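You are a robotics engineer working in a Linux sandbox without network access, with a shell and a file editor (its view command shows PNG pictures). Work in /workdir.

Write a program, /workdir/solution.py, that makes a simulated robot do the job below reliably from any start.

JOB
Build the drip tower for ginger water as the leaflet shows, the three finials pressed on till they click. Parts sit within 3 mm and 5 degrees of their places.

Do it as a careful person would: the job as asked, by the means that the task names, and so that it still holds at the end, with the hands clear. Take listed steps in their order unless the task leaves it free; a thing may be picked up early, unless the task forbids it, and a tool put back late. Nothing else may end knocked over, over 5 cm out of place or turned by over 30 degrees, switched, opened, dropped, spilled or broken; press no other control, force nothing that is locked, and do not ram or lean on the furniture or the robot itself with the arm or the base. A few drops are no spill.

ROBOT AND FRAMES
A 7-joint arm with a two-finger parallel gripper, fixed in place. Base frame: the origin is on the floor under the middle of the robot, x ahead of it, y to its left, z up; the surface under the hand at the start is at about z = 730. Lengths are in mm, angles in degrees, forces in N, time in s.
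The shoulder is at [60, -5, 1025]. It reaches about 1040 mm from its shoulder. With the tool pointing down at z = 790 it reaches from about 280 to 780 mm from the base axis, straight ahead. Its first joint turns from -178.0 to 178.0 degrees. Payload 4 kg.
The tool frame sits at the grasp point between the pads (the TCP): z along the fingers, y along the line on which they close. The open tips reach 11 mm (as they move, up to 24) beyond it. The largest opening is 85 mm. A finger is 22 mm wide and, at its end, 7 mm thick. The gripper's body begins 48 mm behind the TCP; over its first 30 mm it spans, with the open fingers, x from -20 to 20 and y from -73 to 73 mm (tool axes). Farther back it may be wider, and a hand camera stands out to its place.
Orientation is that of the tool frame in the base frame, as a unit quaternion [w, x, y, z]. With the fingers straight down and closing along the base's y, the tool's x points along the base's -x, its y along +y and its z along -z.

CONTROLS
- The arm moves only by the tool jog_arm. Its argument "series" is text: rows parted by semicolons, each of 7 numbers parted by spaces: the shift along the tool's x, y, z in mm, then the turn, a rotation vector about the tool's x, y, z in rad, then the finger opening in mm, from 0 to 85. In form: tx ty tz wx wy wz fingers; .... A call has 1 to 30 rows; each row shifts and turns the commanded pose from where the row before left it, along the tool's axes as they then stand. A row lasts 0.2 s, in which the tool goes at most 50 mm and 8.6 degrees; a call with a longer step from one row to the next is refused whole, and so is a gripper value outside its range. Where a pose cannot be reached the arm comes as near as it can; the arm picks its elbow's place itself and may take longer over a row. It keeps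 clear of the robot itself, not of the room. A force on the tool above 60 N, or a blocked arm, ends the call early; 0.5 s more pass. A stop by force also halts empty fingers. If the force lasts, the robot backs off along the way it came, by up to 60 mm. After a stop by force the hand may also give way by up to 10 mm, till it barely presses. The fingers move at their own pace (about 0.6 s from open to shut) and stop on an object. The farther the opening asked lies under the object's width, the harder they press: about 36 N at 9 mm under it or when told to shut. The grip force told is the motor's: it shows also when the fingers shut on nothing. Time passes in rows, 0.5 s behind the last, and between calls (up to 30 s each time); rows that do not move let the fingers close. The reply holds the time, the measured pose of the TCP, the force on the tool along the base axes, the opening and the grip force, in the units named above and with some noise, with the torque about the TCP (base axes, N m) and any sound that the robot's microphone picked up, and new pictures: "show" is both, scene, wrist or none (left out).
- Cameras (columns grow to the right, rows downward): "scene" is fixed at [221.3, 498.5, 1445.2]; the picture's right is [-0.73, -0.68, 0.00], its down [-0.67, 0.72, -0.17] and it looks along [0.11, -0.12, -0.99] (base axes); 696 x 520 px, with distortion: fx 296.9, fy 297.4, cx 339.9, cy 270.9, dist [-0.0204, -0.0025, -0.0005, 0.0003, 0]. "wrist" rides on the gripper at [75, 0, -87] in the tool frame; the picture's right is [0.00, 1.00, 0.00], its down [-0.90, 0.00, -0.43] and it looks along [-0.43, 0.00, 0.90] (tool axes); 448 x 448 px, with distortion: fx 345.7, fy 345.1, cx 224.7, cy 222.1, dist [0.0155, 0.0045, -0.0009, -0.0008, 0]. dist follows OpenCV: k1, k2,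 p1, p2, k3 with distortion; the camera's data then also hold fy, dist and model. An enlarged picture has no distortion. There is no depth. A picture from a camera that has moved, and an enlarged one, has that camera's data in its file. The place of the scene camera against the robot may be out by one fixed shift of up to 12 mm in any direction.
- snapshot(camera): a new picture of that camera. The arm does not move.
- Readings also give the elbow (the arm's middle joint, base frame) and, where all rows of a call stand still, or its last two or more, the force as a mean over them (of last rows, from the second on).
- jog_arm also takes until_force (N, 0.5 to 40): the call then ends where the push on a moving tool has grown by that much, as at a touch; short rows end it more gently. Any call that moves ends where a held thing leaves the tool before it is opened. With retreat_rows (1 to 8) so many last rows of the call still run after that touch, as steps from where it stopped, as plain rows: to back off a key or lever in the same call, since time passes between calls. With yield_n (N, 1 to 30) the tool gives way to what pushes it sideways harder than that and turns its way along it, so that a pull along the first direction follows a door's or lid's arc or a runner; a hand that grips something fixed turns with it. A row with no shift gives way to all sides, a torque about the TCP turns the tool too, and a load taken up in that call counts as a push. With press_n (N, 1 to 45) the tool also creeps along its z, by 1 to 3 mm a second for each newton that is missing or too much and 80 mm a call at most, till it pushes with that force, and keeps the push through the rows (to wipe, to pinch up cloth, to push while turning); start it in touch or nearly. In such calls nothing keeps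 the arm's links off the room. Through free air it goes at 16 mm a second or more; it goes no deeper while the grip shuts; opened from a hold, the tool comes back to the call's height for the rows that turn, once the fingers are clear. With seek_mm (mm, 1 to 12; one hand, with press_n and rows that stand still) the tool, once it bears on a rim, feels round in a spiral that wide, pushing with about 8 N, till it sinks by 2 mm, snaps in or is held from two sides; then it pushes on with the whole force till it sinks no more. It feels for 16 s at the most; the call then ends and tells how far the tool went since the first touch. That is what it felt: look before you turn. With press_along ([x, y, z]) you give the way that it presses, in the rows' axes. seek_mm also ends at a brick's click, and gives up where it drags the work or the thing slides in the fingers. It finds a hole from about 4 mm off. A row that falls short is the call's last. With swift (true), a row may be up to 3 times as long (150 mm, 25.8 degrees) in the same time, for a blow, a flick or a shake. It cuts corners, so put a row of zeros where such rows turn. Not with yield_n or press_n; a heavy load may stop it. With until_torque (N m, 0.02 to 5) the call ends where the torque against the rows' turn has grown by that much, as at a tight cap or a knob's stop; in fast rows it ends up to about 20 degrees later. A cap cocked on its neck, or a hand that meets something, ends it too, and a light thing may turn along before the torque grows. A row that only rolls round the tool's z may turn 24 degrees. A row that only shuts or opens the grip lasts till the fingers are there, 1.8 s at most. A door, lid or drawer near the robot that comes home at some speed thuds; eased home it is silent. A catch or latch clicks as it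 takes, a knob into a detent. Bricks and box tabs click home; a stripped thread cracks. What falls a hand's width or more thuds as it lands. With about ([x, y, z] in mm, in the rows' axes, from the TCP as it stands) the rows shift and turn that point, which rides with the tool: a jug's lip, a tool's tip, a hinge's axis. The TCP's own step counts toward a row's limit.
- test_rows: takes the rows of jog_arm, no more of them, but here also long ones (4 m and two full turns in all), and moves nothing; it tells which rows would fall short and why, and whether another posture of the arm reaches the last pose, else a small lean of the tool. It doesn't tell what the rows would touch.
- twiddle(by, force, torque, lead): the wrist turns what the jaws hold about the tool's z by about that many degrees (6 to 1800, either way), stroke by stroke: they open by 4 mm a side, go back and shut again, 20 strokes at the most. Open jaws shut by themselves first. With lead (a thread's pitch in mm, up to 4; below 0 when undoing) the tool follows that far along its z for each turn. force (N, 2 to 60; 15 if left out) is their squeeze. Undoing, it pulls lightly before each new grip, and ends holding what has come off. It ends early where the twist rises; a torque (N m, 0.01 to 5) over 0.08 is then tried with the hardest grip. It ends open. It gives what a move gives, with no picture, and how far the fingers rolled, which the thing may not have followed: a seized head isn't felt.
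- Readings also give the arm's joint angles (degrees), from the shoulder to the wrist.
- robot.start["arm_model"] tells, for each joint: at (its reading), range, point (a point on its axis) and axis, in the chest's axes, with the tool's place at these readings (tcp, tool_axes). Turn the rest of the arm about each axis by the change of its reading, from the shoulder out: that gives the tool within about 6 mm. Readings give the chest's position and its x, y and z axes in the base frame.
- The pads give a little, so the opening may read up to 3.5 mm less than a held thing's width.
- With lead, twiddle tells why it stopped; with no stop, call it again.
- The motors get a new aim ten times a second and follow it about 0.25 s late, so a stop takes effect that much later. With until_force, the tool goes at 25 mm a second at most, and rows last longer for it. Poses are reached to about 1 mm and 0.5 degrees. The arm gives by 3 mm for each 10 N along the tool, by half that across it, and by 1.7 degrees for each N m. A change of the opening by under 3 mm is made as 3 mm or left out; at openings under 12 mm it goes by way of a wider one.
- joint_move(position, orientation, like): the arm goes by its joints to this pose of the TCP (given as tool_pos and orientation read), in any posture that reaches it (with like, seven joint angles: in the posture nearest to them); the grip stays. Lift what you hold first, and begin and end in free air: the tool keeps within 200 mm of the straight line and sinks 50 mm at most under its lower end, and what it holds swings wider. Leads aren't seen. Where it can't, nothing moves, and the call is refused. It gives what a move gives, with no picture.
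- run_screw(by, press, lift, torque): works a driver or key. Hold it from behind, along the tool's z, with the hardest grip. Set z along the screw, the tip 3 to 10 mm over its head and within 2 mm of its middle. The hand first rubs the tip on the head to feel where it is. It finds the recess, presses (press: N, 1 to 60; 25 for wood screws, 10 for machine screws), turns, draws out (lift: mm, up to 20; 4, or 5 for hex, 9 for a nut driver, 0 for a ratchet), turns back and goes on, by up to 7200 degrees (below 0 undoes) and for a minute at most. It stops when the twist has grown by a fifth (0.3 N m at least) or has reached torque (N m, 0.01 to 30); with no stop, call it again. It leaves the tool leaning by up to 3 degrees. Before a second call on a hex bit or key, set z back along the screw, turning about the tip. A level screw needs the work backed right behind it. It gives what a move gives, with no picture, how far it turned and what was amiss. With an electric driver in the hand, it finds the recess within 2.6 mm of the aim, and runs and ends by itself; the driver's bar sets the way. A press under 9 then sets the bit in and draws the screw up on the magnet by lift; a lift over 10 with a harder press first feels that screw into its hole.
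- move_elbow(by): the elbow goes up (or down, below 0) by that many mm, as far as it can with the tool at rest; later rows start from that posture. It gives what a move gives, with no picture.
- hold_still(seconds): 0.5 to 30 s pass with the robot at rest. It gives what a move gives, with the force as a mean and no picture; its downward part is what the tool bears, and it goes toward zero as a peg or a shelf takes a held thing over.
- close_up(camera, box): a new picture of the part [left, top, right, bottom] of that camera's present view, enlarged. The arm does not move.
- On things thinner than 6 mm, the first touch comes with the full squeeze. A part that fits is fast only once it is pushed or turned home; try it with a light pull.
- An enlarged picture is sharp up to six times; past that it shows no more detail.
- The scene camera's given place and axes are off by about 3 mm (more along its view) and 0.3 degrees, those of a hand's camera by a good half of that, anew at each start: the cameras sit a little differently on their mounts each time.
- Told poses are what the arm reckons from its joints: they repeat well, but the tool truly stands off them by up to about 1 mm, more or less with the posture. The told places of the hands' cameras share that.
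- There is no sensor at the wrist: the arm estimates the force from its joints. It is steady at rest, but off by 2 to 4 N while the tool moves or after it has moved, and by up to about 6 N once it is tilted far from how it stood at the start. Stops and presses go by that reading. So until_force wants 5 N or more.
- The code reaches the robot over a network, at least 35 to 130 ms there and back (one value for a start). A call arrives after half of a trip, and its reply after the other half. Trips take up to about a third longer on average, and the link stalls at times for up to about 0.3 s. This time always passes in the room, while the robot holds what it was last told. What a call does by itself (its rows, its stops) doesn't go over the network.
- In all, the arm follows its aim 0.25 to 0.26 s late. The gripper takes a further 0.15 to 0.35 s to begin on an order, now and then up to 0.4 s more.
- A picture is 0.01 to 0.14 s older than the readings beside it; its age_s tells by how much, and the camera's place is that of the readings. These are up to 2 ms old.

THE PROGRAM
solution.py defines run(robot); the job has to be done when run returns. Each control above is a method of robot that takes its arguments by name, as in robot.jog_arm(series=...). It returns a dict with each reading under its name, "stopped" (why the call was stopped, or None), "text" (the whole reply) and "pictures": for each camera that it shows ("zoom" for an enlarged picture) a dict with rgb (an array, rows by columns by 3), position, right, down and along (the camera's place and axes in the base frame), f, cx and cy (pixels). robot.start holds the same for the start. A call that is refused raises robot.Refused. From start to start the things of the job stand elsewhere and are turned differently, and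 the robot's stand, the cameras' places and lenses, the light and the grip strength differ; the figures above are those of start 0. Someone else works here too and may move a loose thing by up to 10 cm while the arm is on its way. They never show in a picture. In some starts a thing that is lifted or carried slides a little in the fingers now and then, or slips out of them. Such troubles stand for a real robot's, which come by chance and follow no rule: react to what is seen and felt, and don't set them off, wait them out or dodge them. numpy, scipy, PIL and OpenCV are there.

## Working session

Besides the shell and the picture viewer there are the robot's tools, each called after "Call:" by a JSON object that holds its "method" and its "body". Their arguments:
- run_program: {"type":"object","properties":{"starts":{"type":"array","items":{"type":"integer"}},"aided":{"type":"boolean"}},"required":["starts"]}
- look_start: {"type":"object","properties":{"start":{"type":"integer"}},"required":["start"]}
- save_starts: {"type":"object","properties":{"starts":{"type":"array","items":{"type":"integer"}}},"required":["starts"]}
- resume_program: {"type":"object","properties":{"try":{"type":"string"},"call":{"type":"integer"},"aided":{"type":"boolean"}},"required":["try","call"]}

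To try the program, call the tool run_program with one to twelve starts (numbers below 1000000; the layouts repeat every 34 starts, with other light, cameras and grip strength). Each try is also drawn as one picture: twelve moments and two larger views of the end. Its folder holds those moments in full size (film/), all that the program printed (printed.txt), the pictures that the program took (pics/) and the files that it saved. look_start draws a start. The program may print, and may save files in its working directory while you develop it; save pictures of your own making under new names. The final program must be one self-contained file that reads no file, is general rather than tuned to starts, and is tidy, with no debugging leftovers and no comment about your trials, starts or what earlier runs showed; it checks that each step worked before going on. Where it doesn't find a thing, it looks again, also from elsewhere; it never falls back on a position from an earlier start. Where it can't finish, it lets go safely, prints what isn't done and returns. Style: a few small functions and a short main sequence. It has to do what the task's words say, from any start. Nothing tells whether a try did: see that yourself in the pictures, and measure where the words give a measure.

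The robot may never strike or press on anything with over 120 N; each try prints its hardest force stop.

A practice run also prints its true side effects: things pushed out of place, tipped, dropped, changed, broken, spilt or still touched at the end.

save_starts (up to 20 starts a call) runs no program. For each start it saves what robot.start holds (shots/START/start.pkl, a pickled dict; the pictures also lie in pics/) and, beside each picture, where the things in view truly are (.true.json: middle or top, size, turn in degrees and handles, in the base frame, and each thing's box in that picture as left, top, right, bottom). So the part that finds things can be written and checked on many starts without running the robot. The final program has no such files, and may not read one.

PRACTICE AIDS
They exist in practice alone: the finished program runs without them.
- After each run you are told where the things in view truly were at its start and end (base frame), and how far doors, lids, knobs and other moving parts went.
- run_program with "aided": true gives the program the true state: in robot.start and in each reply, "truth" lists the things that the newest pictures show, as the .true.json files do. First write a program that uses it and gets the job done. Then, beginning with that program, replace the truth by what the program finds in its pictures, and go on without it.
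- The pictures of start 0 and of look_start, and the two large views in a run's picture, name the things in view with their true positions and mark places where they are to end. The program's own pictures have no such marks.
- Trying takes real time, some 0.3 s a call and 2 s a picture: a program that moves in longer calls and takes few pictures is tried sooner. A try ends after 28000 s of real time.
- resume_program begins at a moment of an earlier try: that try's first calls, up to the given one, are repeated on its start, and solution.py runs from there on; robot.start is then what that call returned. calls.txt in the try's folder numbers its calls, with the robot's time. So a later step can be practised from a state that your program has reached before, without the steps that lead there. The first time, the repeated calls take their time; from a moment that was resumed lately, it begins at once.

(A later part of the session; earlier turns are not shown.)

```bash
cd /workdir; cat src/a_shapes.py src/b_vision.py
```

```text
"""Builds the drip tower: finds the parts with the hand camera and sets them together in the leaflet's order.

Lengths are in mm. A pose is a 4 x 4 matrix; a part's z runs up its axis from its lowest point.
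"""
from collections import Counter
from copy import copy
from functools import lru_cache
from itertools import islice

import cv2
import numpy as np
from scipy.ndimage import distance_transform_edt, maximum_filter
from scipy.optimize import least_squares
from scipy.spatial import ConvexHull
from scipy.spatial.transform import Rotation

TABLE = 730.0
UP = np.array([0.0, 0.0, 1.0])


class Trouble(Exception):
    """A step that did not work."""


LOG = open("log.txt", "w")  # DEV
np.set_printoptions(precision=1, suppress=True, linewidth=200)  # DEV
def log(*a): print(*a, file=LOG, flush=True)  # DEV


# ---------------------------------------------------------------- poses

def pose(at=(0, 0, 0), turn=np.eye(3)):
    result = np.eye(4)
    result[:3, :3], result[:3, 3] = turn, at
    return result


def spin(axes, *degrees):
    return pose(turn=Rotation.from_euler(axes, degrees[0] if len(axes) == 1 else degrees, degrees=True).as_matrix())


def carry(by, points):
    return np.asarray(points, float) @ by[:3, :3].T + by[:3, 3]


def inverse(of):
    return pose(-of[:3, :3].T @ of[:3, 3], of[:3, :3].T)


def shifted(of, by):
    return pose(of[:3, 3] + by, of[:3, :3])


def twist(six):
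    return pose(six[:3], Rotation.from_rotvec(six[3:]).as_matrix())


def unit(vectors):
    return vectors / (np.linalg.norm(vectors, axis=-1, keepdims=True) + 1e-9)


def bearing(vector):
    return np.degrees(np.arctan2(vector[1], vector[0]))


def slant(of):
    return np.degrees(np.arccos(np.clip(of[2, 2], -1, 1)))


def circle(radius, height, spacing=1.5):
    """Points on a level circle, and its outward directions there."""
    angles = np.linspace(0, 2 * np.pi, max(16, int(2 * np.pi * radius / spacing)), endpoint=False)
    out = np.c_[np.cos(angles), np.sin(angles), 0 * angles]
    return out * radius + height * UP, out


# ---------------------------------------------------------------- shapes

class Round:
    """A turned part. Its profile of (radius, height) runs from the foot outwards, up and back to the axis.

    rim is the circle that shows best from above; grips are heights for the finger tips, the best first.
    """
    CELL, MARGIN = 0.25, 30

    def __init__(self, name, colour, profile, rim, grips=()):
        self.name, self.colour, self.rim, self.grips = name, colour, rim, grips
        self.profile = np.array(profile, float)
        self.radius, self.height = self.profile.max(0)
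        self.middle = UP * self.height / 2
        self.reach = np.hypot(self.radius, self.height / 2)
        self.normals = unit(np.diff(self.profile, axis=0)[:, ::-1] * [1, -1])
        size = (np.array([self.height + 2 * self.MARGIN, self.radius + self.MARGIN]) / self.CELL).astype(int)
        corners = np.round((self.profile + [0, self.MARGIN]) / self.CELL).astype(np.int32)
        solid = cv2.fillPoly(np.zeros(size, np.uint8), [corners], 1)
        self.field = (distance_transform_edt(1 - solid) - distance_transform_edt(solid)) * self.CELL

    def distance(self, points):
        cells = np.stack([points[..., 2] + self.MARGIN, np.hypot(points[..., 0], points[..., 1])], -1) / self.CELL
        kept = np.clip(cells, 0, np.array(self.field.shape) - 1)
        index = (kept + 0.49).astype(int)
        return self.field[index[..., 0], index[..., 1]] + np.linalg.norm(cells - kept, axis=-1) * self.CELL

    def edges(self, eye):
        """Points and directions of the creases and outlines that face the eye."""
        points, directions = [], []
        for (radius, height), before, after in zip(self.profile[1:-1], self.normals[:-1], self.normals[1:]):
            ring, out = circle(radius, height)
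            sight = eye - ring
            first, second = (((n[0] * out + n[1] * UP) * sight).sum(1) > 0 for n in (before, after))
            shown = (first != second) | ((before @ after < 0.87) & (first | (self.colour == "glass")))
            points.append(ring[shown])
            directions.append(np.cross(UP, out[shown]))
        for start, end, (across, upward) in zip(self.profile[:-1], self.profile[1:], self.normals):
            cosine = (across * start[0] - upward * (eye[2] - start[1])) / (across * np.hypot(*eye[:2]) + 1e-9)
            length = np.linalg.norm(end - start)
            if across > 0.1 and abs(cosine) < 0.97 and length > 1.5:
                line = start + np.outer((np.arange(int(length / 1.5)) + 0.5) / int(length / 1.5), end - start)
                for angle in np.arctan2(eye[1], eye[0]) + np.arccos(cosine) * np.array([1, -1]):
                    plane = np.array([[np.cos(angle), np.sin(angle), 0], UP])
                    points.append(line @ plane)
                    directions.append(np.tile((end - start) @ plane / length, (len(line), 1)))
        return np.vstack(points), np.vstack(directions)

    def skin(self, eye):
        """Points that face the eye and show the part's colour."""
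        points = [np.zeros((0, 3))]
        for start, end, (across, upward) in zip(self.profile[:-1], self.profile[1:], self.normals):
            count = int(np.linalg.norm(end - start) / 4) + 1
            for radius, height in start + np.outer((np.arange(count) + 0.5) / count, end - start):
                if radius > min(self.radius * 0.85, self.radius - 7 * (self.radius < 23)) and across > -0.1:
                    ring, out = circle(radius, height, 6)
                    points.append(ring[((across * out + upward * UP) * unit(eye - ring)).sum(1) > 0.4])
        return np.vstack(points)

    def hull(self):
        """Points all over the outside."""
        heights = np.linspace(0, self.height, int(self.height / 10) + 2)
        return np.vstack([circle(self.width_at(height) / 2, height, 12)[0] for height in heights])

    def width_at(self, height):
        row = self.field[int((height + self.MARGIN) / self.CELL)]
        return 2 * self.CELL * np.flatnonzero(row <= 0.3).max()

    def lying(self):
        """The poses in which it can lie on its side on the table, its middle over the origin."""
        outline = np.vstack([self.profile, self.profile * [-1, 1]])
        hull, poses = ConvexHull(outline), []
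        for ends, (across, upward, offset) in zip(outline[hull.simplices], hull.equations):
            if across > 0.5 and np.linalg.norm(ends[0] - ends[1]) > max(9, self.height / 6):
                turn = spin("y", np.degrees(np.arctan2(across, -upward)))
                poses.append(shifted(turn, (TABLE - offset) * UP - carry(turn, self.middle) * [1, 1, 0]))
        return poses


class Plate:
    """A flat part with round corners; holes are (x, y, radius, chamfer), the large one first."""

    def __init__(self, name, colour, size, holes=(), corner=12):
        self.name, self.colour, self.holes = name, colour, holes
        self.size, self.height = np.array(size, float), size[2]
        self.middle = UP * self.height / 2
        self.reach = self.radius = np.linalg.norm(self.size) / 2 - 4
        ring, out = circle(corner, self.height)
        points, outs = [ring + np.sign(out) * (self.size / 2 - corner)], [out]
        for out in np.array([[1, 0, 0], [0, 1, 0], [-1, 0, 0], [0, -1, 0]]):
            along = np.cross(UP, out)
            half = abs(along) @ self.size / 2 - corner - 1
            points.append(out * self.size / 2 + np.outer(np.arange(-half, half, 2.5), along) + self.height * UP)
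            outs.append(np.tile(out, (len(points[-1]), 1)))
        self.outline, self.out = np.vstack(points), np.vstack(outs)

    def distance(self, points):
        beyond = abs(points - self.middle) - self.size / 2
        result = np.linalg.norm(np.maximum(beyond, 0), axis=-1) + np.minimum(beyond.max(-1), 0)
        for x, y, radius, _ in self.holes[:1]:
            inside = np.maximum(radius - np.hypot(points[..., 0] - x, points[..., 1] - y), 0)
            result = np.where(inside > 0, np.hypot(inside, np.maximum(result, 0)), result)
        return result

    def edges(self, eye):
        facing = (self.out * unit(eye - self.outline)).sum(1) > 0.1
        points, outs = [self.outline, self.outline[facing] - self.height * UP], [self.out, self.out[facing]]
        for x, y, radius, chamfer in self.holes:
            for ring, out in (circle(radius, self.height - chamfer, 1), circle(radius + chamfer, self.height, 2)):
                points.append(ring + [x, y, 0])
                outs.append(out)
        return np.vstack(points), np.cross(UP, np.vstack(outs))

    def skin(self, eye):
        grid = np.stack(np.meshgrid(*(np.linspace(4 - half, half - 4, 9) for half in self.size[:2] / 2), self.height), -1)
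        points = grid.reshape(-1, 3)
        for x, y, radius, _ in self.holes:
            points = points[np.hypot(points[:, 0] - x, points[:, 1] - y) > radius + 4]
        return points

    def hull(self):
        return np.vstack([self.outline[::5], self.outline[::5] - self.height * UP])


def basket(name, colour, top):
    return Round(name, colour, [(0, 0), (21.9, 0), (22.9, 1), (22.9, 6), (27.05, 6), (27.05, top - 0.6), (26.5, top), (24.7, top),
                                (23.5, top - 1.2), (23.5, top - 8), (0, top - 8)], rim=(27, top), grips=(top - 16, top - 12))


AXIS = np.array([0.0, -15.0, 0.0])
POST_PLACES = [AXIS + carry(spin("z", angle), [60, 0, 0]) for angle in (90, 210, 330)]
POST_HOLES = [(x, y, 5.45, 1.1) for x, y, _ in POST_PLACES]

BASE = Plate("base", "neutral", (156, 140, 22), [(0, -15, 29.8, 1.2)] + POST_HOLES)
DECK = Plate("deck", "wood", (132, 118, 12), [(0, -15, 18, 1.2)] + POST_HOLES)
RACK = Plate("rack", "neutral", (215, 137, 34), corner=5)
LEAFLET = Plate("leaflet", "neutral", (440, 310, 6))
CARAFE = Round("carafe", "glass", [(0, 0), (29.1, 0), (29.1, 45), (27, 62), (25.2, 62), (27, 45), (27, 4), (0, 4)],
               rim=(26.6, 62), grips=(28, 36))
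PALE_POST = Round("pale post", "pale wood", [(0, 0), (4, 0), (5, 1), (5, 14), (9, 14), (9, 99), (5, 99), (5, 122), (4, 123), (0, 123)],
                  rim=(9, 99), grips=(70, 82, 55))
DARK_POST = Round("dark post", "dark wood", [(0, 0), (9, 0), (9, 122), (5, 122), (5, 143), (4, 144), (0, 144)],
                  rim=(9, 122), grips=(93, 105, 78))
FUNNEL = Round("funnel", "neutral", [(0, 0), (4, 0), (17.4, 18), (17.4, 28), (27.05, 28), (27.05, 55.4), (26.5, 56), (24.7, 56),
                                     (23.5, 54.8), (23.5, 32), (0, 32)], rim=(27, 56), grips=(35, 42))
FILTER = Round("filter disc", "neutral", [(0, 0), (22.5, 0), (22.5, 2.5), (6.4, 2.5), (6.4, 16), (5.4, 17), (0, 17)],
               rim=(22.5, 2.5), grips=(10,))
GINGER = basket("ginger basket", "magenta", 34)
CUMIN = basket("cumin basket", "green", 26)
LEMON = basket("lemon peel basket", "gold", 26)
FINIAL = Round("finial", "gold", [(0, 0), (10.9, 0), (10.9, 11), (10.1, 15.2), (7.7, 18.8), (4.2, 21.2), (0, 22)], rim=(10.9, 12), grips=(4, 7))
VALVE = Round("valve", "gold", [(0, 0), (2.5, 0), (17.4, 18.5), (17.4, 28), (20.9, 28), (20.9, 47.4), (20.3, 48), (11.9, 48),
                                (10.6, 46.7), (10.6, 34), (0, 34)], rim=(20.8, 48), grips=(32, 37))
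TANK = Round("tank", "glass", [(0, 0), (9.7, 0), (9.7, 12), (23, 12), (28.9, 18), (28.9, 74), (25.8, 74), (25.8, 18), (0, 18)],
             rim=(28.9, 74), grips=(44, 54))
LID = Round("lid", "wood", [(0, 0), (24, 0), (25, 1), (25, 6), (29.3, 6), (29.3, 14), (8, 14), (10.9, 25), (8.2, 28), (0, 28)],
            rim=(29.3, 14), grips=(17, 20))
RING = Round("ring", "neutral", [(0, 0), (29, 0), (29, 18), (11.5, 18), (10.3, 16.8), (10.3, 1), (0, 1)], rim=(29, 18))

# The leaflet's steps: the part, the place of its foot in the base's frame, and how far it slides into or onto its seat.
STEPS = [(CARAFE, AXIS + 18 * UP, 4),
         *[(PALE_POST, place + 8 * UP, 14) for place in POST_PLACES],
         (DECK, 107 * UP, 24),
         (FUNNEL, AXIS + 91 * UP, 28),
         (FILTER, AXIS + 123 * UP, 24),
         (GINGER, AXIS + 141 * UP, 6),
         (CUMIN, AXIS + 169 * UP, 6),
         (LEMON, AXIS + 189 * UP, 6),
         *[(DARK_POST, place + 119 * UP, 12) for place in POST_PLACES],
         (DECK, 241 * UP, 22),
         *[(FINIAL, place + 253 * UP, 10) for place in POST_PLACES],
         (VALVE, AXIS + 225 * UP, 28),
         (TANK, AXIS + 261 * UP, 12),
         (LID, AXIS + 327 * UP, 6)]
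DROPS = {FILTER: 14}  # how high over its seat a part is let go where the fingers have no room to follow it in
PARTS = [shape for shape, _, _ in STEPS]
STOCK = Counter([BASE, RACK, RING] + PARTS)
POSTS = (PALE_POST, DARK_POST)
RACK_PLACES = [(side * x, y, 0) for side in (1, -1) for x in (-83.5, -33.5, 16.5) for y in (-31, 31)]
NESTS = {  # how high over the table a part stands in a holder
    (RACK, PALE_POST): 20, (RACK, DARK_POST): 12, (RACK, FUNNEL): 6, (RACK, VALVE): 6, (RING, TANK): 1}


class Thing:
    """A shape at a pose."""

    def __init__(self, shape, at):
        self.shape, self.pose = shape, at

    @property
    def middle(self):
        return carry(self.pose, self.shape.middle)

    def moved(self, by):
        return Thing(self.shape, by @ self.pose)

    def distance(self, points):
        return self.shape.distance(carry(inverse(self.pose), points))

    def covers(self, point, margin):
        """Whether the point lies in the thing's bulk, or over or under it."""
        plumb = point * [1, 1, 0] + np.outer(TABLE + np.arange(0, 280, 5), UP)
        local = carry(inverse(self.pose), plumb) - self.shape.middle
        if isinstance(self.shape, Plate):
            return (abs(local) < self.shape.size / 2 + [margin, margin, 3]).all(1).any()
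        return ((np.hypot(*local.T[:2]) < self.shape.radius + margin) & (abs(local[:, 2]) < self.shape.height / 2 + 3)).any()


# ---------------------------------------------------------------- pictures

CAMERA = np.array([75.0, 0.0, -87.0])  # in the tool's frame
NEUTRAL = (0.18, -0.14)  # log of red / green and of blue / green of a grey thing, less the table's
HUES = {"table": (142, 40, 0.11), "gold": (-84, 19, 0.25), "wood": (-56, 19, 0.2), "magenta": (20, 40, 0.3), "green": (-140, 35, 0.3)}


def table_tint(pictures):
    """The log of the table's colour in this light: it is the bluest large thing in view."""
    pixels = np.log(np.vstack([cv2.blur(p["rgb"], (3, 3))[::4, ::4].reshape(-1, 3) for p in pictures]) + 10.0)
    pixels = pixels[pixels[:, 1] > np.log(70)]
    blueness = pixels[:, 2] - pixels[:, 0]
    return np.median(pixels[blueness > np.percentile(blueness, 88) - 0.15], axis=0)


def beyond_table(table, points):
    """How far the points lie outside the table, which is given by the lines of its edges."""
    return (points[..., :2] @ table[:, :2].T + table[:, 2]).max(-1)


def sample(image, pixels):
    flat = pixels.reshape(-1, 2).astype(np.float32)
    padded = np.pad(flat, ((0, 512 - len(flat) % 512), (0, 0))).reshape(-1, 512, 2)
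    values = cv2.remap(image, padded, None, cv2.INTER_LINEAR)
    return values.reshape(-1, *image.shape[2:])[:len(flat)].reshape(*pixels.shape[:-1], *image.shape[2:])


class View:
    """A picture freed of distortion, with its camera's pose and the pixels that the fingers leave free."""

    def __init__(self, picture, tool, opening, tint, offset, correction):
        self.lens = np.array([[picture["f"], 0, picture["cx"]], [0, picture.get("fy", picture["f"]), picture["cy"]], [0, 0, 1]])
        rgb = picture["rgb"].astype(np.float32)
        if "dist" in picture:
            maps = cv2.initUndistortRectifyMap(self.lens, np.array(picture["dist"]), None, self.lens, rgb.shape[1::-1], cv2.CV_32F)
            rgb = np.maximum(cv2.remap(rgb, *maps, cv2.INTER_CUBIC, borderMode=cv2.BORDER_REPLICATE), 0)
        self.rgb, self.tint, self.cache = rgb, tint, {}
        axes = Rotation.from_matrix(np.c_[picture["right"], picture["down"], picture["along"]]).as_matrix()
        self.told = pose(picture["position"] - offset, axes)
        self.camera = self.told if correction is None else self.told @ correction
        self.free = np.pad(np.ones(np.array(rgb.shape[:2]) - 8, np.float32), 4)
        for corners, wide in finger_blocks(opening):
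            self.blank(carry(tool, prism(corners, wide, 20)))

    @property
    def eye(self):
        return self.camera[:3, 3]

    def project(self, points):
        seen = carry(inverse(self.camera), points) @ self.lens.T
        return seen[..., :2] / np.maximum(seen[..., 2:], 5)

    def pixel_size(self, point):
        return max(carry(inverse(self.camera), point)[2], 20) / self.lens[0, 0]

    def without(self, things, table):
        """The picture with these things blanked out, and with them all that lies beyond the table's edges."""
        rows, columns = np.indices(self.free.shape)
        rays = np.dstack([columns, rows, np.ones_like(rows)]) @ (self.camera[:3, :3] @ np.linalg.inv(self.lens)).T
        spots = self.eye + rays * (TABLE - self.eye[2]) / np.minimum(rays[..., 2:], -0.01)
        view = copy(self)
        view.free, view.cache = self.free * (beyond_table(table, spots) < 0), {}
        for thing in things:
            view.blank(carry(thing.pose, thing.shape.hull()))
        return view

    def blank(self, points):
        points = points[carry(inverse(self.camera), points)[:, 2] > 5]
        if len(points):
            corners = np.clip(self.project(points[:, None] + 1.5 * np.r_[np.eye(3), -np.eye(3)]), -5000, 5000)
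            cv2.fillConvexPoly(self.free, cv2.convexHull(corners.reshape(-1, 2).astype(np.int32)), 0)

    def gradients(self, blur):
        """The colour's slopes along columns and rows, in units of the picture's grain."""
        if ("slope", blur) not in self.cache:
            image = np.sqrt(cv2.GaussianBlur(self.rgb, (0, 0), blur) + 25)
            slopes = [cv2.Sobel(image, cv2.CV_32F, *order) for order in ((1, 0), (0, 1))]
            grain = np.percentile(np.sqrt((slopes[0] ** 2 + slopes[1] ** 2).sum(2))[self.rgb.max(2) > 50], 35) + 0.02
            self.cache["slope", blur] = [slope / grain for slope in slopes]
        return self.cache["slope", blur]

    def edge_ways(self, blur):
        """Cosine and sine of twice each pixel's edge angle, fading where there is no edge."""
        if ("way", blur) not in self.cache:
            x, y = self.gradients(blur)
            xx, yy, xy = (x * x).sum(2), (y * y).sum(2), (x * y).sum(2)
            self.cache["way", blur] = np.dstack([xx - yy, 2 * xy]) * (self.free / (xx + yy + 9))[..., None]
        return self.cache["way", blur]

    def colour(self, name):
        """How much each pixel is of this colour, from 0 to 1."""
        if name not in self.cache:
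            red, green, blue = cv2.split(np.log(cv2.GaussianBlur(self.rgb, (0, 0), 0.7) + 10) - np.float32(self.tint))
            u, v = red - green - NEUTRAL[0], blue - green - NEUTRAL[1]
            if name == "neutral":
                match = np.clip((0.13 - np.hypot(u, v)) / 0.05, 0, 1) * (green > -1.15)
            elif name == "no table":
                match = np.clip(np.maximum(red - green, green - blue) / 0.1, 0, 1)
            elif name == "glass":
                match = np.clip((0.32 - np.hypot(u + 0.08, v - 0.05)) / 0.1, 0, 1)
            else:
                hue, spread, least = HUES[name.split()[-1]]
                off = abs((np.degrees(np.arctan2(v, u)) - hue + 180) % 360 - 180)
                match = np.clip((spread - off) / 6 + 0.5, 0, 1) * np.clip(np.hypot(u, v) / least * 2 - 1, 0, 1)
                darkness = np.clip((u - 0.15 * green - 0.4) / 0.08, 0, 1)
                match *= {"pale wood": 1 - darkness, "dark wood": darkness}.get(name, 1)
            self.cache[name] = (match * self.free).astype(np.float32)
        return self.cache[name]


# ---------------------------------------------------------------- fitting shapes to pictures

RAY_STEPS = np.geomspace(2, 260, 50)


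def in_sight(view, points, blockers):
    shown = sample(view.free, view.project(points)) > 0.99
    ways = unit(view.eye - points)
    for thing in blockers:
        near = shown & (np.linalg.norm(np.cross(thing.middle - points, ways), axis=1) < thing.shape.reach + 5)
        if thing.shape.colour != "glass" and near.any():
            shown[near] = thing.distance(points[near, None] + ways[near, None] * RAY_STEPS[:, None]).min(1) > -0.5
    return shown


def outline(view, things, others=()):
    """The visible edge points of the things, and the edges' directions there."""
    edges = [(thing.pose, *thing.shape.edges(carry(inverse(thing.pose), view.eye))) for thing in things]
    points = np.vstack([carry(at, points) for at, points, _ in edges])
    directions = np.vstack([directions @ at[:3, :3].T for at, _, directions in edges])
    shown = in_sight(view, points, {*things, *others})
    return points[shown], directions[shown]


def across_edges(view, points, directions):
    pixels = view.project(points)
    return pixels, unit(view.project(points + 0.2 * directions) - pixels)[:, ::-1] * [1, -1]


def nearest_edges(view, pixels, normals, reach):
    """For each pixel, the offset along its normal to the likeliest edge within reach, and that edge's weight."""
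    steps = np.linspace(-1, 1, 2 * int(min(reach * 2.5 + 2, 30)) + 1) * (reach * 2.5 + 1)
    spots = pixels[:, None] + normals[:, None] * steps[:, None]
    x, y = (sample(slope, spots) for slope in view.gradients(0.9))
    nx, ny = normals[:, :1, None], normals[:, 1:, None]
    over, along = ((x * nx + y * ny) ** 2).sum(2), ((x * ny - y * nx) ** 2).sum(2)
    before, peak, after = np.sqrt(over[:, :-2]), np.sqrt(over[:, 1:-1]), np.sqrt(over[:, 2:])
    offsets = steps[1:-1] + (steps[1] - steps[0]) * (after - before) / (2 * np.maximum(2 * peak - before - after, 1e-6))
    clearness = np.maximum((over - 2 * along) / (over + 6), 0)[:, 1:-1] * (peak > before) * (peak >= after)
    weights = clearness * np.exp(-0.5 * (offsets / reach) ** 2)
    rows, best = np.arange(len(pixels)), (weights * peak ** 0.4).argmax(1)
    return np.where(weights[rows, best] > 0, offsets[rows, best], 0), weights[rows, best]


def refine(views, things, freedom, others=(), axes=np.eye(3), reach=2.0):
    """Draws the things' edges onto the pictures', all as one. freedom: how far they may shift and turn along the axes.

    Returns the move that does it and the share of the edges that the pictures then bear out; the faint edges of glass count more.
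    """
    scale = np.r_[freedom[:3], np.radians(freedom[3:])]
    pivot, change, support = pose(things[0].middle, axes), np.zeros(6), 0.0
    others = [thing for thing in others if thing not in things]

    def move(by):
        return pivot @ twist(by * scale) @ inverse(pivot)

    for step, narrowing in enumerate((1, 1, 0.6, 0.4, 0.25, 0.15, 0.1, 0.1)):
        if step in (0, 3):
            drawn = move(change)
            outlines = [(view, *outline(view, [thing.moved(drawn) for thing in things], others)) for view in views]
        since, *nudged = (move(change + 0.01 * row) @ inverse(drawn) for row in np.eye(7, 6, -1))
        matrix, vector, found = np.eye(6), -change, []
        for view, points, directions in outlines:
            if len(points) >= 8:
                size = view.pixel_size(things[0].middle)
                spread = max(reach * narrowing / size, 0.35 / size, 0.9)
                pixels, normals = across_edges(view, carry(since, points), directions @ since[:3, :3].T)
                offsets, weights = nearest_edges(view, pixels, normals, spread)
                slopes = np.stack([((view.project(carry(by, points)) - pixels) * normals).sum(1) / 0.01 for by in nudged])
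                weighted = slopes * weights / (2 * spread) ** 2
                matrix, vector, found = matrix + weighted @ slopes.T, vector + weighted @ offsets, found + list(weights)
        change, support = change + np.linalg.solve(matrix, vector), sum(found) / max(len(found), 30)
    return move(change), support * (1.5 if things[0].shape.colour == "glass" else 1)


def slide(views, things, span, others=(), axes=np.eye(3)[:2]):
    """Tries the things at every shift within span along the axes; returns the best move and how well the edges agree there."""
    step = max(0.6, span / 25, 1.1 * min(view.pixel_size(things[0].middle) for view in views))
    line = np.arange(-int(span / step), int(span / step) + 1) * step
    shifts = np.stack(np.meshgrid(*[line] * len(axes)), -1).reshape(-1, len(axes)) @ axes
    total, count = np.zeros(len(shifts)), 0
    for view in views:
        points, directions = outline(view, things, others)
        points, directions = (values[::len(points) // 150 + 1] for values in (points, directions))
        if len(points):
            x, y = across_edges(view, points, directions)[1].T
            blur = 0.9 if view.pixel_size(things[0].middle) > 0.33 else 2.0
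            ways = sample(view.edge_ways(blur), view.project(points[:, None] + shifts))
            total, count = total + np.einsum("psc,cp->s", ways, [x * x - y * y, 2 * x * y]), count + len(points)
    return pose(shifts[total.argmax()]), total.max() / max(count, 30)


def colour_share(views, thing, others=()):
    shares = []
    for view in views:
        points = carry(thing.pose, thing.shape.skin(carry(inverse(thing.pose), view.eye)))
        shares += list(sample(view.colour(thing.shape.colour), view.project(points))[in_sight(view, points, {thing, *others})])
    return np.mean(shares) if shares else 0.0
```

```bash
cd /workdir; cat src/c_find.py src/d_hand.py
```

```text
# ---------------------------------------------------------------- finding things

class Chart:
    """A level grid on which the pictures are laid over one another."""

    def __init__(self, views, middle, span, cell=2.0):
        line = np.arange(-span, span + 1, cell)
        self.views, self.cell = views, cell
        self.places = np.stack(np.meshgrid(middle[0] + line, middle[1] + line, 0), -1)[:, :, 0]

    def index(self, spot):
        return tuple(np.round((spot - self.places[0, 0])[1::-1] / self.cell).astype(int))

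    def laid(self, height, layer):
        """The mean over the pictures of a layer, as it shows at this height."""
        total, count = 0, 0
        for view in self.views:
            plane = view.lens @ inverse(view.camera)[:3] @ np.c_[np.eye(4, 2) * self.cell, [*self.places[0, 0, :2], height, 1]]
            values, free = (cv2.warpPerspective(image, plane, self.places.shape[1::-1], flags=cv2.INTER_LINEAR | cv2.WARP_INVERSE_MAP)
                            for image in (layer(view), view.free))
            total, count = total + np.atleast_3d(values), count + free
        return np.squeeze(total / np.maximum(count, 1)[..., None])

    def colour(self, name, height):
        return self.laid(height, lambda view: view.colour(name))

    def round_mean(self, image, inner, outer, weight=np.ones_like):
        line = np.arange(-int(outer / self.cell), int(outer / self.cell) + 1) * self.cell
        x, y = np.meshgrid(line, line)
        band = np.clip(np.minimum(np.hypot(x, y) - inner, outer - np.hypot(x, y)) / self.cell, 0, 1)
        return cv2.filter2D(image, -1, band * weight(2 * np.arctan2(y, x)) / band.sum())

    def peaks(self, score):
        rows, columns = np.nonzero((score == maximum_filter(score, 9)) & (score > 0.1))
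        return self.places[rows, columns][np.argsort(-score[rows, columns])]

    def rims(self, shape):
        """Where a circle like the shape's rim shows in its colour, the likeliest place first."""
        radius, height = shape.rim

        def ways(view):
            turn = np.radians(2 * bearing(view.camera[:, 0]))
            return view.edge_ways(0.9) @ np.float32([[np.cos(turn), np.sin(turn)], [np.sin(turn), -np.cos(turn)]])

        edges, band = self.laid(TABLE + height + 2, ways), (radius - self.cell, radius + self.cell)
        score = self.round_mean(edges[..., 0], *band, np.cos) + self.round_mean(edges[..., 1], *band, np.sin)
        return self.peaks(score * self.round_mean(maximum_filter(self.colour(shape.colour, TABLE + height), 3), *band))

    def matches(self, image, pattern, span, yaws):
        """The level poses at which a pattern of weights, given as a function of x and y, fits the image best."""
        line = np.arange(-int(span / self.cell), int(span / self.cell) + 1) * self.cell
        grid = np.stack(np.meshgrid(line, line, 0), -1)[:, :, 0]
        scores, turns = np.zeros_like(image), np.zeros_like(image)
        for yaw in yaws:
            score = cv2.filter2D(image, -1, pattern(*np.moveaxis(carry(spin("z", -yaw), grid), -1, 0)[:2]))
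            scores, turns = np.maximum(score, scores), np.where(score > scores, np.float32(yaw), turns)
        for spot in self.peaks(scores):
            yield pose(spot + TABLE * UP) @ spin("z", turns[self.index(spot)])

    def boxes(self, image, length, width):
        def pattern(x, y):
            beyond = np.maximum(abs(x) - length / 2, abs(y) - width / 2)
            inner, outer = (beyond < 0) * (0.25 + (beyond > -10)), (beyond > 0) & (beyond < 10)
            return inner / inner.sum() - outer / outer.sum()

        return self.matches(image, pattern, np.hypot(length, width) / 2 + 16, range(0, 180, 3))

    def patches(self, shape):
        """Where a patch shows against the table that could be the shape on its side, the likeliest place first."""
        height = TABLE + 0.8 * shape.radius
        image = self.laid(height, lambda view: view.colour(shape.colour) * view.colour("no table"))
        return self.boxes(image, 0.8 * max(shape.height, 1.5 * shape.radius), 1.6 * shape.radius)

    def leaflet(self):
        """The leaflet leans back from a long straight foot that has table before it and at both ends."""
        def pattern(x, y):
            around = (abs(x) < 250) & (abs(y) < 30) & ((y < 0) | (abs(x) > 215))
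            sheet = (abs(x) < 205) & (y > 0) & (y < 60)
            return around * (1 + 4 * (y > 0)) / around.sum() - sheet / sheet.sum()

        foot = next(self.matches(2 * self.colour("table", TABLE) - 1, pattern, 260, range(-130, 50, 2)))
        return Thing(LEAFLET, foot @ spin("x", 60) @ pose([0, LEAFLET.size[1] / 2, -LEAFLET.height]))

    def clear_spots(self):
        """The roomiest places within easy reach, each with the radius of the bare table round it."""
        room = distance_transform_edt(self.colour("table", TABLE) > 0.7) * self.cell
        reach = np.linalg.norm((self.places - SHOULDER)[..., :2], axis=-1)
        merit = (room - 0.1 * abs(reach - 530)) * (reach > 350) * (reach < 720)
        return [(spot, room[self.index(spot)]) for spot in self.peaks(merit)[:6]]

    def table_edges(self):
        table = cv2.erode(np.uint8(self.colour("table", TABLE) > 0.6), np.ones((3, 3)))
        _, labels, stats, _ = cv2.connectedComponentsWithStats(table)
        return ConvexHull(self.places[labels == 1 + stats[1:, -1].argmax()][:, :2]).equations


def best_views(views, point, count=4):
    """The sharpest pictures of a point."""
    showing = [view for view in views if sample(view.free, view.project(point + 12 * np.eye(3))).min() > 0.99]
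    showing.sort(key=lambda view: view.pixel_size(point))
    return [view for view in showing[:count] if view.pixel_size(point) < 2 * showing[0].pixel_size(point)]


def freedom_of(thing):
    """How far from a first guess a thing at rest may be, along and about the base axes."""
    if thing.shape is DECK:
        return [4, 4, 4, 4, 4, 4]
    if isinstance(thing.shape, Plate):
        return [4, 4, 0.01, 0.01, 0.01, 3]
    return [3, 3, 0.01, 0.01, 0.01, 0.01] if slant(thing.pose) < 15 else [3, 3, 0.7, 1.5, 1.5, 8]


def stands_out(view, thing):
    """How much less of the table shows within the thing's outline than just round it."""
    pixels = view.project(carry(thing.pose, thing.shape.hull()))
    border, middle = pixels[ConvexHull(pixels).vertices], pixels.mean(0)
    within, around = (sample(view.colour("no table"), middle + scale * (border - middle)).mean() for scale in (0.6, 1.2))
    return within - around


def likeness(views, thing, known):
    """How well the pictures bear out the thing's edges and colour, from 0 to about 1."""
    score = np.mean([refine([view], [thing], [0.3, 0.3, 0.01, 0.01, 0.01, 0.01], known, reach=1)[1] for view in views])
    if slant(thing.pose) > 15:
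        score *= min(0.5 + np.mean([stands_out(view, thing) for view in views]), 1.3 if thing.shape.colour == "glass" else 1)
    return score * min(1, 0.1 + 1.3 * colour_share(views, thing, known))


def best_fit(views, guesses, span, known):
    """The best of several guesses at one thing, drawn onto the pictures, after its likeness."""
    views, fits = best_views(views, guesses[0].middle), [(0.0, guesses[0])]
    slid = sorted(((*slide(views, [guess], span, known), guess) for guess in guesses if views), key=lambda entry: -entry[1])
    for move, _, thing in slid[:1 + len(slid) // 12]:
        thing = thing.moved(move)
        for reach in (4, 2):
            thing = thing.moved(refine(views, [thing], freedom_of(thing), known, reach=reach)[0])
        fits.append((likeness(views, thing, known), thing))
    return max(fits, key=lambda fit: fit[0])


def overlap(thing, other):
    """Whether two things would take up the same room."""
    if (thing.shape, other.shape) in NESTS or (other.shape, thing.shape) in NESTS:
        return False
    return thing.covers(other.middle, other.shape.radius * 0.2) or other.covers(thing.middle, thing.shape.radius * 0.2)


def standing_at(shape, spot, known):
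    """The shape upright at a spot, on the table or in its holder."""
    lifts = [NESTS[thing.shape, shape] for thing in known if (thing.shape, shape) in NESTS and thing.covers(spot, 0)]
    return Thing(shape, pose([*spot[:2], TABLE + max(lifts, default=0)]))


def standing_guesses(chart, shape, known):
    """Yields the guesses at one thing after the other, each with the span over which to slide them."""
    if isinstance(shape, Plate):
        lifts, turns = ((0, 11), range(0, 360, 90)) if shape is DECK else ((0,), (0, 180))
        for at in chart.boxes(chart.colour(shape.colour, TABLE + shape.height), *shape.size[:2]):
            yield [Thing(shape, shifted(at, lift * UP) @ spin("z", turn)) for turn in turns for lift in lifts], 8
    elif shape in POSTS:
        for rack in (thing for thing in known if thing.shape is RACK):
            for spot in carry(rack.pose, RACK_PLACES):
                yield [standing_at(shape, spot, known)], 7
    if isinstance(shape, Round):
        for spot in chart.rims(shape):
            yield [standing_at(shape, spot, known)], 4


def lying_guesses(shape, at):
    spot = shifted(at, -at[2, 3] * UP)
    return [Thing(shape, spot @ spin("z", yaw) @ rest) for rest in shape.lying() for yaw in range(0, 360, 15)]


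def likeliest(fits, known, least):
    """The things of those fits, best first, that have room and are still missing from the stock."""
    chosen = []
    for score, thing in sorted(fits, key=lambda fit: -fit[0]):
        present = known + chosen
        if score > least and missing(thing.shape, present) and not any(overlap(thing, other) for other in present):
            chosen.append(thing)
    return chosen


def missing(shape, known):
    return STOCK[shape] - sum(thing.shape is shape for thing in known)


# ---------------------------------------------------------------- the shape and reach of the arm

SHOULDER = np.array([60.0, 0.0, 1025.0])
UPPER_ARM, FOREARM, HAND = 420.8, 314.4, 309.4


def tip_reach(opening):
    """How far the finger tips stand beyond the tool's point at this opening."""
    return np.sqrt(57.0 ** 2 - (opening / 2 - 6.5) ** 2) - 33.0


def finger_blocks(opening):
    """The fingers as outlines of (y, z) in the tool's frame, each with half its width: pad, then links."""
    half, tip = opening / 2, tip_reach(opening)
    pad = [(half, tip), (half + 7, tip), (half + 7, tip - 5), (half + 13, tip - 8), (half + 13, tip - 38), (half, tip - 38)]
    links = [(half, tip - 38), (half + 28, tip - 43), (58 + 0.4 * half, -72), (42, -92), (6, -60)]
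    return [(np.array(corners) * [side, 1], wide) for corners, wide in ((pad, 11), (links, 19)) for side in (1, -1)]


def prism(corners, wide, spacing):
    """Points on an outline of (y, z) that is drawn out along x to both sides."""
    sides = zip(corners, np.roll(corners, -1, 0))
    around = np.vstack([np.linspace(a, b, int(np.linalg.norm(b - a) / spacing) + 1, endpoint=False) for a, b in sides])
    return np.vstack([np.c_[np.full(len(around), x), around] for x in np.linspace(-wide, wide, int(2 * wide / spacing) + 2)])


def block(front, back, wide, low, high):
    corners = np.array([(wide, low), (wide, high), (-wide, high), (-wide, low)], float)
    return prism(corners, abs(front - back) / 2, 12) + [(front + back) / 2, 0, 0]


HAND_BODY = np.vstack([block(30, -30, 42, -48, -100), block(97, 60, 22, -82, -116), block(-38, -58, 19, -85, -120),
                       block(78, 30, 46, -136, -170), *(circle(42, z, 15)[0] for z in range(-100, -350, -22))])


@lru_cache(maxsize=None)
def hand_points(opening):
    return np.vstack([prism(corners, wide, 6 if wide < 15 else 11) for corners, wide in finger_blocks(opening)] + [HAND_BODY])


def joints_for(tool, spare=0):
    """The joint angles that reach this pose with the elbow up, or None; spare keeps them further from their limits."""
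    wrist = tool[:3, 3] - HAND * tool[:3, 2] - SHOULDER
    span = np.linalg.norm(wrist)
    if not 290 < span < 729 - 1.5 * spare:
        return None
    swing = np.arctan2(wrist[1], wrist[0])
    lift = np.arccos(wrist[2] / span) - np.arccos((UPPER_ARM ** 2 + span ** 2 - FOREARM ** 2) / (2 * UPPER_ARM * span))
    bend = np.pi - np.arccos((UPPER_ARM ** 2 + FOREARM ** 2 - span ** 2) / (2 * UPPER_ARM * FOREARM))
    rest = Rotation.from_euler("ZY", [swing, lift + bend]).as_matrix().T @ tool[:3, :3] * [-1, -1, 1]
    angles = np.degrees([swing, lift, 0, bend, -np.arctan2(rest[1, 2], rest[0, 2]), np.arccos(np.clip(rest[2, 2], -1, 1)),
                         -np.arctan2(rest[2, 1], -rest[2, 0])])
    return angles if 12 < angles[5] < 116 - spare and abs(angles[4]) < 120 and abs(angles[6]) < 172 - 4 * spare else None


def tool_for(angles):
    """The tool's pose at these joint angles, and points along the forearm."""
    swing, lift, _, bend, turn, nod, roll = angles
    elbow = pose(SHOULDER) @ spin("ZY", swing, lift) @ pose(UPPER_ARM * UP) @ spin("y", bend)
    tool = elbow @ pose(FOREARM * UP) @ spin("ZYZ", -turn, nod, 180 - roll) @ pose(HAND * UP)
    return tool, carry(elbow, np.outer(np.linspace(0, FOREARM, 9), UP))


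def gap(points, things):
    """The least distance of the points from the things and from the table, as far as it is under 40."""
    least, low, high = min(points[:, 2].min() - TABLE + 2, 40), points.min(0), points.max(0)
    for thing in things:
        middle, reach = thing.middle, thing.shape.reach + 45
        if (middle > low - reach).all() and (middle < high + reach).all():
            near = points[(abs(points - middle) < reach).all(1)]
            least = min(least, thing.distance(near).min(initial=least))
    return least


def clearance(tools, points, things):
    """The least room for the forearm and for points that ride with the tool, over these poses; below 0 out of reach."""
    postures = [joints_for(tool) for tool in tools]
    if any(angles is None for angles in postures):
        return -50
    forearm = np.vstack([tool_for(angles)[1] for angles in postures[::2]])
    room = min((thing.distance(forearm).min() - 65 for thing in things if thing.middle[2] > 850), default=40)
    return min(room, gap(np.vstack([carry(tool, points) for tool in tools]), things))


# ---------------------------------------------------------------- planning grips and ways

TURNS = [spin("z", angle) for angle in range(0, 360, 15)]


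class Hold:
    """A way to hold a part: the tool's pose in the part's frame, the width between the pads, and how awkward it is."""

    def __init__(self, shape, tool, width, cost):
        self.tool, self.width, self.cost = tool, round(width), cost
        self.opening = self.width + (8 if shape is FILTER else 12)


def deck_holds(lean):
    """A deck is pinched between its large hole and an edge, with the pads' lowest corners just clear of its underside."""
    slope, way = np.tan(np.radians(abs(lean))) + 1e-6, 1 if lean > 0 else -1
    behind, ahead = 9.3 * slope, min(22 * np.cos(np.radians(lean)), 9.3 / slope)  # the pad's span in the hole, from that corner
    chord = np.sqrt(18 ** 2 - (behind + ahead) ** 2 / 4)
    for heading, side, cost in ((0, 74, 0), (90, 66, 0.3), (270, 66, 0.3), (180, 44, 0.8)):
        for flip in (0, 180):
            middle = pose(AXIS) @ spin("z", heading) @ pose([0, (side + chord) / 2, 1.5]) @ spin("z", flip)
            corner = middle @ pose([way * (behind - ahead) / 2, 0, 0]) @ spin("y", 180 - lean)
            yield Hold(DECK, corner @ pose([-11 * way, 0, -tip_reach(side - chord)]), side - chord, cost + (lean / 20) ** 2)


def round_holds(shape, lean):
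    """A turned part is held across its axis; leaning pads hold it with their lower corners."""
    for rank, height in enumerate(shape.grips):
        width = max(shape.width_at(level) for level in np.arange(height, min(height + 15, shape.height)))
        tool = pose((height + 5) * UP) @ spin("y", 180 - lean) @ pose([-np.clip(lean / 4, -6, 6), 0, 5 - tip_reach(width)])
        yield Hold(shape, tool, width, 0.4 * rank + 0.2 * (lean > 0))


@lru_cache(maxsize=None)
def holds_for(shape):
    if shape is DECK:
        return [hold for lean in sorted(range(-48, 49, 6), key=abs) for hold in deck_holds(lean)]
    return [hold for lean in sorted(range(-112, 113, 8), key=abs) for hold in round_holds(shape, lean)]


def column(tool, height):
    return [shifted(tool, rise * UP) for rise in np.linspace(0, 1, 7) ** 1.5 * height]


def best_tool(hold, part, things, rise, limit=np.inf, avoid=(), spare=3):
    """The cost and the best tool pose for this hold on a part, with room to come and go from straight above.

    There is no pose if none costs less than the limit.
    """
    options, best = [], (limit, None)
    for turn in TURNS[:1 if part.shape is DECK else None]:
        tool = part.pose @ turn @ hold.tool
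        cost = ((180 - slant(tool)) / 22) ** 2 + 3 * abs(tool[2, 1]) + sum(4 * max(0, tool[:3, 1] @ other[:3, 1]) ** 4 for other in avoid)
        angles = joints_for(tool, spare) if cost < limit and abs(tool[2, 1]) < 0.25 else None
        if angles is not None and angles[1] > -10 and joints_for(shifted(tool, rise * UP), spare) is not None:
            options.append((cost + (angles[6] / 130) ** 2 + max(0, 35 - angles[3]) / 10, tool))
    for cost, tool in sorted(options, key=lambda option: option[0]):
        if cost < best[0]:
            room = min(clearance(column(tool, rise), hand_points(hold.opening), things + [part]),
                       clearance([tool], hand_points(hold.width), things))
            if room > spare - 1.5 and cost + max(0, 5 - room) < best[0]:
                best = cost + max(0, 5 - room), tool
    return best


def raised(tool, height):
    """Poses from this one straight up to a height, drawn in towards the shoulder where they would be out of reach."""
    way = [tool]
    while way[-1][2, 3] < height:
        inward = unit((SHOULDER - way[-1][:3, 3]) * [1, 1, 0])
        steps = (shifted(way[-1], 20 * UP + pull * inward) for pull in range(0, 60, 5))
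        way.append(next((step for step in steps if joints_for(step, 2) is not None), None))
        if way[-1] is None:
            return way[:-1]
    return way


def way_between(start, goal, points, things):
    """The lowest clear way: up, across by the joints, and down."""
    ways = []
    for height in range(880, 1240, 40):
        up, down = raised(start, height), raised(goal, height)[::-1]
        ends = [joints_for(up[-1]), joints_for(down[0])]
        if ends[0] is not None and ends[1] is not None:
            count = int(max(abs(ends[1] - ends[0]).max() / 6, np.linalg.norm(up[-1][:3, 3] - down[0][:3, 3]) / 25)) + 2
            across = [tool_for(angles)[0] for angles in np.linspace(*ends, count)]
            lowest = min(carry(tool, points)[:, 2].min() for tool in across) - TABLE - 125
            ways.append((min(lowest, clearance(across, points, things) - 30, clearance(up + down, points, things) - 1), up, across, down))
            if ways[-1][0] >= 0:
                break
    room, *way = max(ways, key=lambda entry: entry[0], default=(-50,))
    if room < -20:
        raise Trouble("there is no clear way for the hand")
    return way
```

```bash
cd /workdir; cat src/e_arm.py src/f_bench.py
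```

```text
# ---------------------------------------------------------------- moving the arm

class Arm:
    """The robot, with the pose it was last sent to (aim) and the pose it reads (at)."""

    def __init__(self, robot):
        self.robot, self.opening, self.snaps = robot, 85, 0
        self.note(robot.start)
        self.aim = self.at

    def note(self, reply):
        self.reply = reply
        self.snaps += any(sound in str(reply.get("heard")) for sound in ("snap", "click"))
        log("  HEARD", reply["heard"], reply["time"]) if reply.get("heard") else 0  # DEV
        self.at = pose(reply["tool_pos"], Rotation.from_quat(np.roll(reply["orientation"], -1)).as_matrix())

    def send(self, rows, **options):
        series = ";".join(" ".join(f"{value:.5f}" for value in (*row, self.opening)) for row in rows)
        self.note(self.robot.jog_arm(series=series, **options))

    def jog(self, way, step=35, **options):
        """Moves through the poses in straight lines; returns whether it came to the end."""
        rows = []
        for goal in way:
            change = inverse(self.aim) @ goal
            turn = Rotation.from_matrix(change[:3, :3]).as_rotvec()
            count = int(max(np.linalg.norm(change[:3, 3]) / step, np.linalg.norm(turn) / 0.13)) + 1
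            rows += [np.r_[Rotation.from_rotvec(-turn * row / count).apply(change[:3, 3]), turn] / count for row in range(count)]
            self.aim = goal
        for first in range(0, len(rows), 30):
            self.send(rows[first:first + 30], **options)
            if self.reply["stopped"]:
                break
        arrived = not self.reply["stopped"] and np.linalg.norm(self.at[:3, 3] - self.aim[:3, 3]) < 6
        if not arrived:
            self.aim = self.at
        return arrived

    def settle(self, tool):
        """Takes up the elbow-up posture at a pose in free air; returns whether it could."""
        try:
            self.note(self.robot.joint_move(position=tool[:3, 3].tolist(), like=joints_for(tool).tolist(),
                                            orientation=np.roll(Rotation.from_matrix(tool[:3, :3]).as_quat(), 1).tolist()))
        except self.robot.Refused:
            return False
        self.aim = self.at if self.reply["stopped"] else tool
        return not self.reply["stopped"]

    def fingers(self, opening):
        """Sets the opening and returns the width that the fingers come to."""
        self.opening = opening
        self.send(np.zeros((1, 6)))
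        return self.reply["width"]


# ---------------------------------------------------------------- keeping track of the table

ROUND_SHAPES = [shape for shape in STOCK if isinstance(shape, Round)]
SIDE_VIEWS = ((15, -70), (15, 70), (35, 0))  # lean and roll of the tool
POSSIBLE, LIKELY, CLEAR, SURE = 0.2, 0.3, 0.42, 0.5  # likenesses


def facing(point, lean, roll, distance):
    """The tool pointing at a point from a distance, leaning away from the shoulder and rolled about its own axis."""
    return pose(point) @ spin("ZYZ", bearing(point - SHOULDER) + 180, 180 + lean, roll) @ pose(-distance * UP)


class Held(Thing):
    """A part between the pads, with its pose in the tool's frame."""

    def __init__(self, part, tool, hold, width):
        super().__init__(part.shape, inverse(tool) @ part.pose)
        self.origin, self.hold, self.width = part, hold, width
        if part.shape is not DECK:
            self.pose = shifted(self.pose, -self.middle * [0, 1, 0])

    def as_held(self):
        hold = copy(self.hold)
        hold.tool = inverse(self.pose)
        return hold


class Bench:
    """The arm with its camera, and the things known to be on the table."""

    def __init__(self, robot):
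        self.robot, self.arm = robot, Arm(robot)
        self.tint = self.correction = self.table = None
        self.offsets = []  # of the camera's told place from where the tool's readings put it
        self.loose, self.tower = [], []  # the leaflet comes first in loose, the base in tower
        self.held, self.spots = None, []
        self.drift = np.zeros(3)  # of the last seat from where the base puts it
        first = self.view(self.noted(robot.start["pictures"]["wrist"]))
        self.lens, self.mount, self.frame = first.lens, inverse(self.arm.at) @ first.told, np.array(first.free.shape[::-1])

    @property
    def things(self):
        return self.tower + self.loose

    def others(self, part):
        return [thing for thing in self.things if thing is not part]

    def noted(self, picture):
        self.offsets.append(picture["position"] - carry(self.arm.at, CAMERA))
        return picture, self.arm.at, self.arm.reply["width"]

    def shot(self, point=None, span=None):
        """A picture from the hand, enlarged round a point if one is given, with the tool's pose and opening."""
        if point is None:
            return self.noted(self.robot.snapshot(camera="wrist")["pictures"]["wrist"])
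        seen = self.lens @ carry(inverse(self.arm.at @ self.mount), point)
        half = int(np.clip(span * self.lens[0, 0] / seen[2], self.frame.min() / 10, self.frame.min() / 2 - 1))
        middle = np.clip(seen[:2] / seen[2], half, self.frame - half - 1).astype(int)
        return self.noted(self.robot.close_up(camera="wrist", box=np.r_[middle - half, middle + half].tolist())["pictures"]["zoom"])

    def view(self, shot):
        return View(*shot, self.tint, np.median(self.offsets, axis=0), self.correction)

    def look(self, point=None, span=None):
        return self.view(self.shot(point, span))

    def riding(self):
        """Points all over the hand and what it holds, in the tool's frame."""
        points = hand_points(round(self.arm.reply["width"]))
        return points if self.held is None else np.vstack([points, carry(self.held.pose, self.held.shape.hull())])

    def move(self, way, **options):
        arrived = self.arm.jog(way, **options)
        log("  move", arrived, self.arm.at[:3, 3], self.arm.reply["stopped"], self.arm.reply["contact_force"], self.arm.reply["width"], self.arm.reply["time"]) if not arrived and "until_force" not in options else 0  # DEV
        if self.held is not None and (self.arm.reply["width"] < self.held.width - 5 or "left the tool" in str(self.arm.reply["stopped"])):
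            name, self.held = self.held.shape.name, None
            raise Trouble(f"the {name} slipped out of the fingers")
        return arrived

    def travel(self, goal):
        up, across, down = way_between(self.arm.aim, goal, self.riding(), self.things)
        arrived = self.move(up[1:] + across[1:])
        if not (self.arm.settle(down[0]) or arrived) or not self.move(down[1:]):
            raise Trouble("the arm was held up on its way")

    def can_stand(self, tool):
        return clearance([tool], self.riding(), self.things) > 25

    def inspect(self, point, span, angles):
        """Enlarged pictures of a point from several (lean, roll) of the tool."""
        views = []
        for lean, roll in angles:
            tools = (facing(point, lean + more, roll, distance) for more in (0, 10, 20, 30) for distance in (190, 260, 330))
            tool = next((tool for tool in tools if tool[2, 3] > TABLE + 200 and self.can_stand(tool)), None)
            if tool is not None:
                self.travel(tool)
                views.append(self.look(point, span))
        return views

    def overview(self, offset):
        """Pictures of the whole table from two arcs above it."""
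        shots = []
        self.arm.fingers(85)
        for radius, bearings in ((400, np.linspace(80, -58, 7)), (660, np.linspace(-62, 78, 9))):
            for angle in bearings + offset:
                spot = SHOULDER * [1, 1, 0] + carry(spin("z", angle), [radius, 0, 0])
                tools = (facing(spot + height * UP, 20, 0, 0) for height in (1070, 1130, 1190))
                tool = next(filter(self.can_stand, tools), None)
                if tool is not None:
                    self.travel(tool) if self.things or not self.arm.settle(tool) else None
                    shots.append(self.shot())
        return shots

    def calibrate(self, base):
        """Finds how the camera really sits on the hand, from how the base seems to shift as the hand turns round it."""
        views = self.inspect(base.middle, 105, ((5, -120), (5, 0), (5, 120), (20, 60), (20, -60)))
        seen = []
        for view in views:
            fit = base.moved(slide([view], [base], 10)[0])
            move, support = refine([view], [fit], [5, 5, 5, 1, 1, 2])
            seen += [(view.told, carry(inverse(view.told) @ move @ fit.pose, BASE.hull()))] * int(support > 0.35)
        if len(seen) < 4:
            raise Trouble("the base is not where it was")

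        def parts(guess):
            return twist(guess[:6] * [2, 2, 2, 0.003, 0.003, 0.003]), base.pose @ pose([*guess[6:8], 0]) @ spin("z", guess[8])

        def misfit(guess):
            correction, place = parts(guess)
            errors = [carry(told @ correction, points) - carry(place, BASE.hull()) for told, points in seen]
            return np.r_[np.ravel(errors) / (0.3 * np.sqrt(len(errors[0]))), guess[:6]]

        fit = least_squares(misfit, np.zeros(9))
        log("calibrate", fit.x * [2, 2, 2, .3, .3, .3, 1, 1, 1], "cost %.1f" % fit.cost, len(seen))  # DEV
        self.correction, base.pose = parts(fit.x)

    def has_room(self, thing, among):
        return beyond_table(self.table, thing.middle) < 10 and not any(overlap(thing, other) for other in among)

    def find(self, views, chart, shapes, least):
        """Adds the missing things of these shapes that plainly stand on the table; returns the doubtful ones."""
        fits = []
        for shape in (shape for shape in shapes if missing(shape, self.things)):
            guesses = (entry for entry in standing_guesses(chart, shape, self.things) if self.has_room(entry[0][0], self.things))
            count = 12 if shape in POSTS else STOCK[shape] + 3
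            fits += [best_fit(views, *entry, self.things) for entry in islice(guesses, count)]
        log("found", *("%s %.2f %s|" % (t.shape.name, s, t.pose[:3, 3].round()) for s, t in fits if t in likeliest(fits, self.things, least)))  # DEV
        self.loose += likeliest(fits, self.things, least)
        return [thing for score, thing in sorted(fits, key=lambda fit: -fit[0]) if score > POSSIBLE]

    def identify(self, guess):
        """Looks closely at a doubtful thing, and adds it if it proves to be a missing one, upright or on its side."""
        if not missing(guess.shape, self.things) or not self.has_room(guess, self.things):
            return
        views = self.inspect(guess.middle, guess.shape.reach + 30, SIDE_VIEWS)
        shapes = [shape for shape in ROUND_SHAPES if missing(shape, self.things)]
        fits = [best_fit(views, [standing_at(shape, guess.middle, self.things)], 15, self.things) for shape in shapes]
        if not likeliest(fits, self.things, SURE):
            at = pose(guess.middle) @ spin("z", bearing(guess.pose[:, 2]))
            fits += [best_fit(views, lying_guesses(shape, at), 20, self.things) for shape in shapes]
        log("  identify", guess.shape.name, guess.middle, *("%s %.2f %s t%.0f|" % (t.shape.name, s, t.middle.round(), slant(t.pose)) for s, t in fits)); [dev_look(self, v, "identify", guess) for v in views[:3]]  # DEV
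        self.loose += likeliest(fits, self.things, CLEAR)[:1]

    def find_fallen(self, views, shape):
        """Looks into the patches of the shape's colour that no known thing accounts for."""
        chart = Chart([view.without(self.things, self.table) for view in views], (600, 150), 700)
        for at in islice(chart.patches(shape), 3):
            self.identify(lying_guesses(shape, at)[0])

    def still_there(self, views, thing, least):
        views = best_views(views, thing.middle)
        return bool(views) and likeness(views, thing, self.things) > least

    def locate_tower(self, views, chart):
        """Finds the base, and with it whatever stands on it already."""
        guesses = (entry for entry in standing_guesses(chart, BASE, []) if self.has_room(entry[0][0], self.loose[:1]))
        fits = [best_fit(views, *entry, self.loose) for entry in islice(guesses, 4)]
        score, base = max(fits, key=lambda fit: fit[0], default=(0, None))
        log("base %.2f" % score)  # DEV
        if score < LIKELY:
            raise Trouble("the base is not to be seen")
        self.tower = [thing.moved(base.pose @ inverse(self.tower[0].pose)) for thing in self.tower] or [base]

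    def survey(self, offset):
        """Looks over the whole table, forgets what is no longer where it was, and finds what is missing."""
        shots = self.overview(offset)
        self.tint = table_tint([shot[0] for shot in shots])
        views = [self.view(shot) for shot in shots]
        coarse = Chart(views, (600, 150), 800, 4.0)
        if self.table is None:
            self.table, self.loose = coarse.table_edges(), [coarse.leaflet()]
        if self.correction is None or not self.still_there(views, self.tower[0], POSSIBLE):
            self.locate_tower(views, coarse)
        if self.correction is None:
            self.calibrate(self.tower[0])
            for view in views:
                view.camera = view.told @ self.correction
        self.loose[1:] = [thing for thing in self.loose[1:] if self.still_there(views, thing, SURE)]
        self.spots = coarse.clear_spots()
        self.find(views, coarse, [DECK, RACK], LIKELY)
        for thing in self.find(views, Chart(views, (600, 150), 700), ROUND_SHAPES, SURE):
            self.identify(thing)
        for shape in ROUND_SHAPES:
            if missing(shape, self.things):
                self.find_fallen(views, shape)
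```

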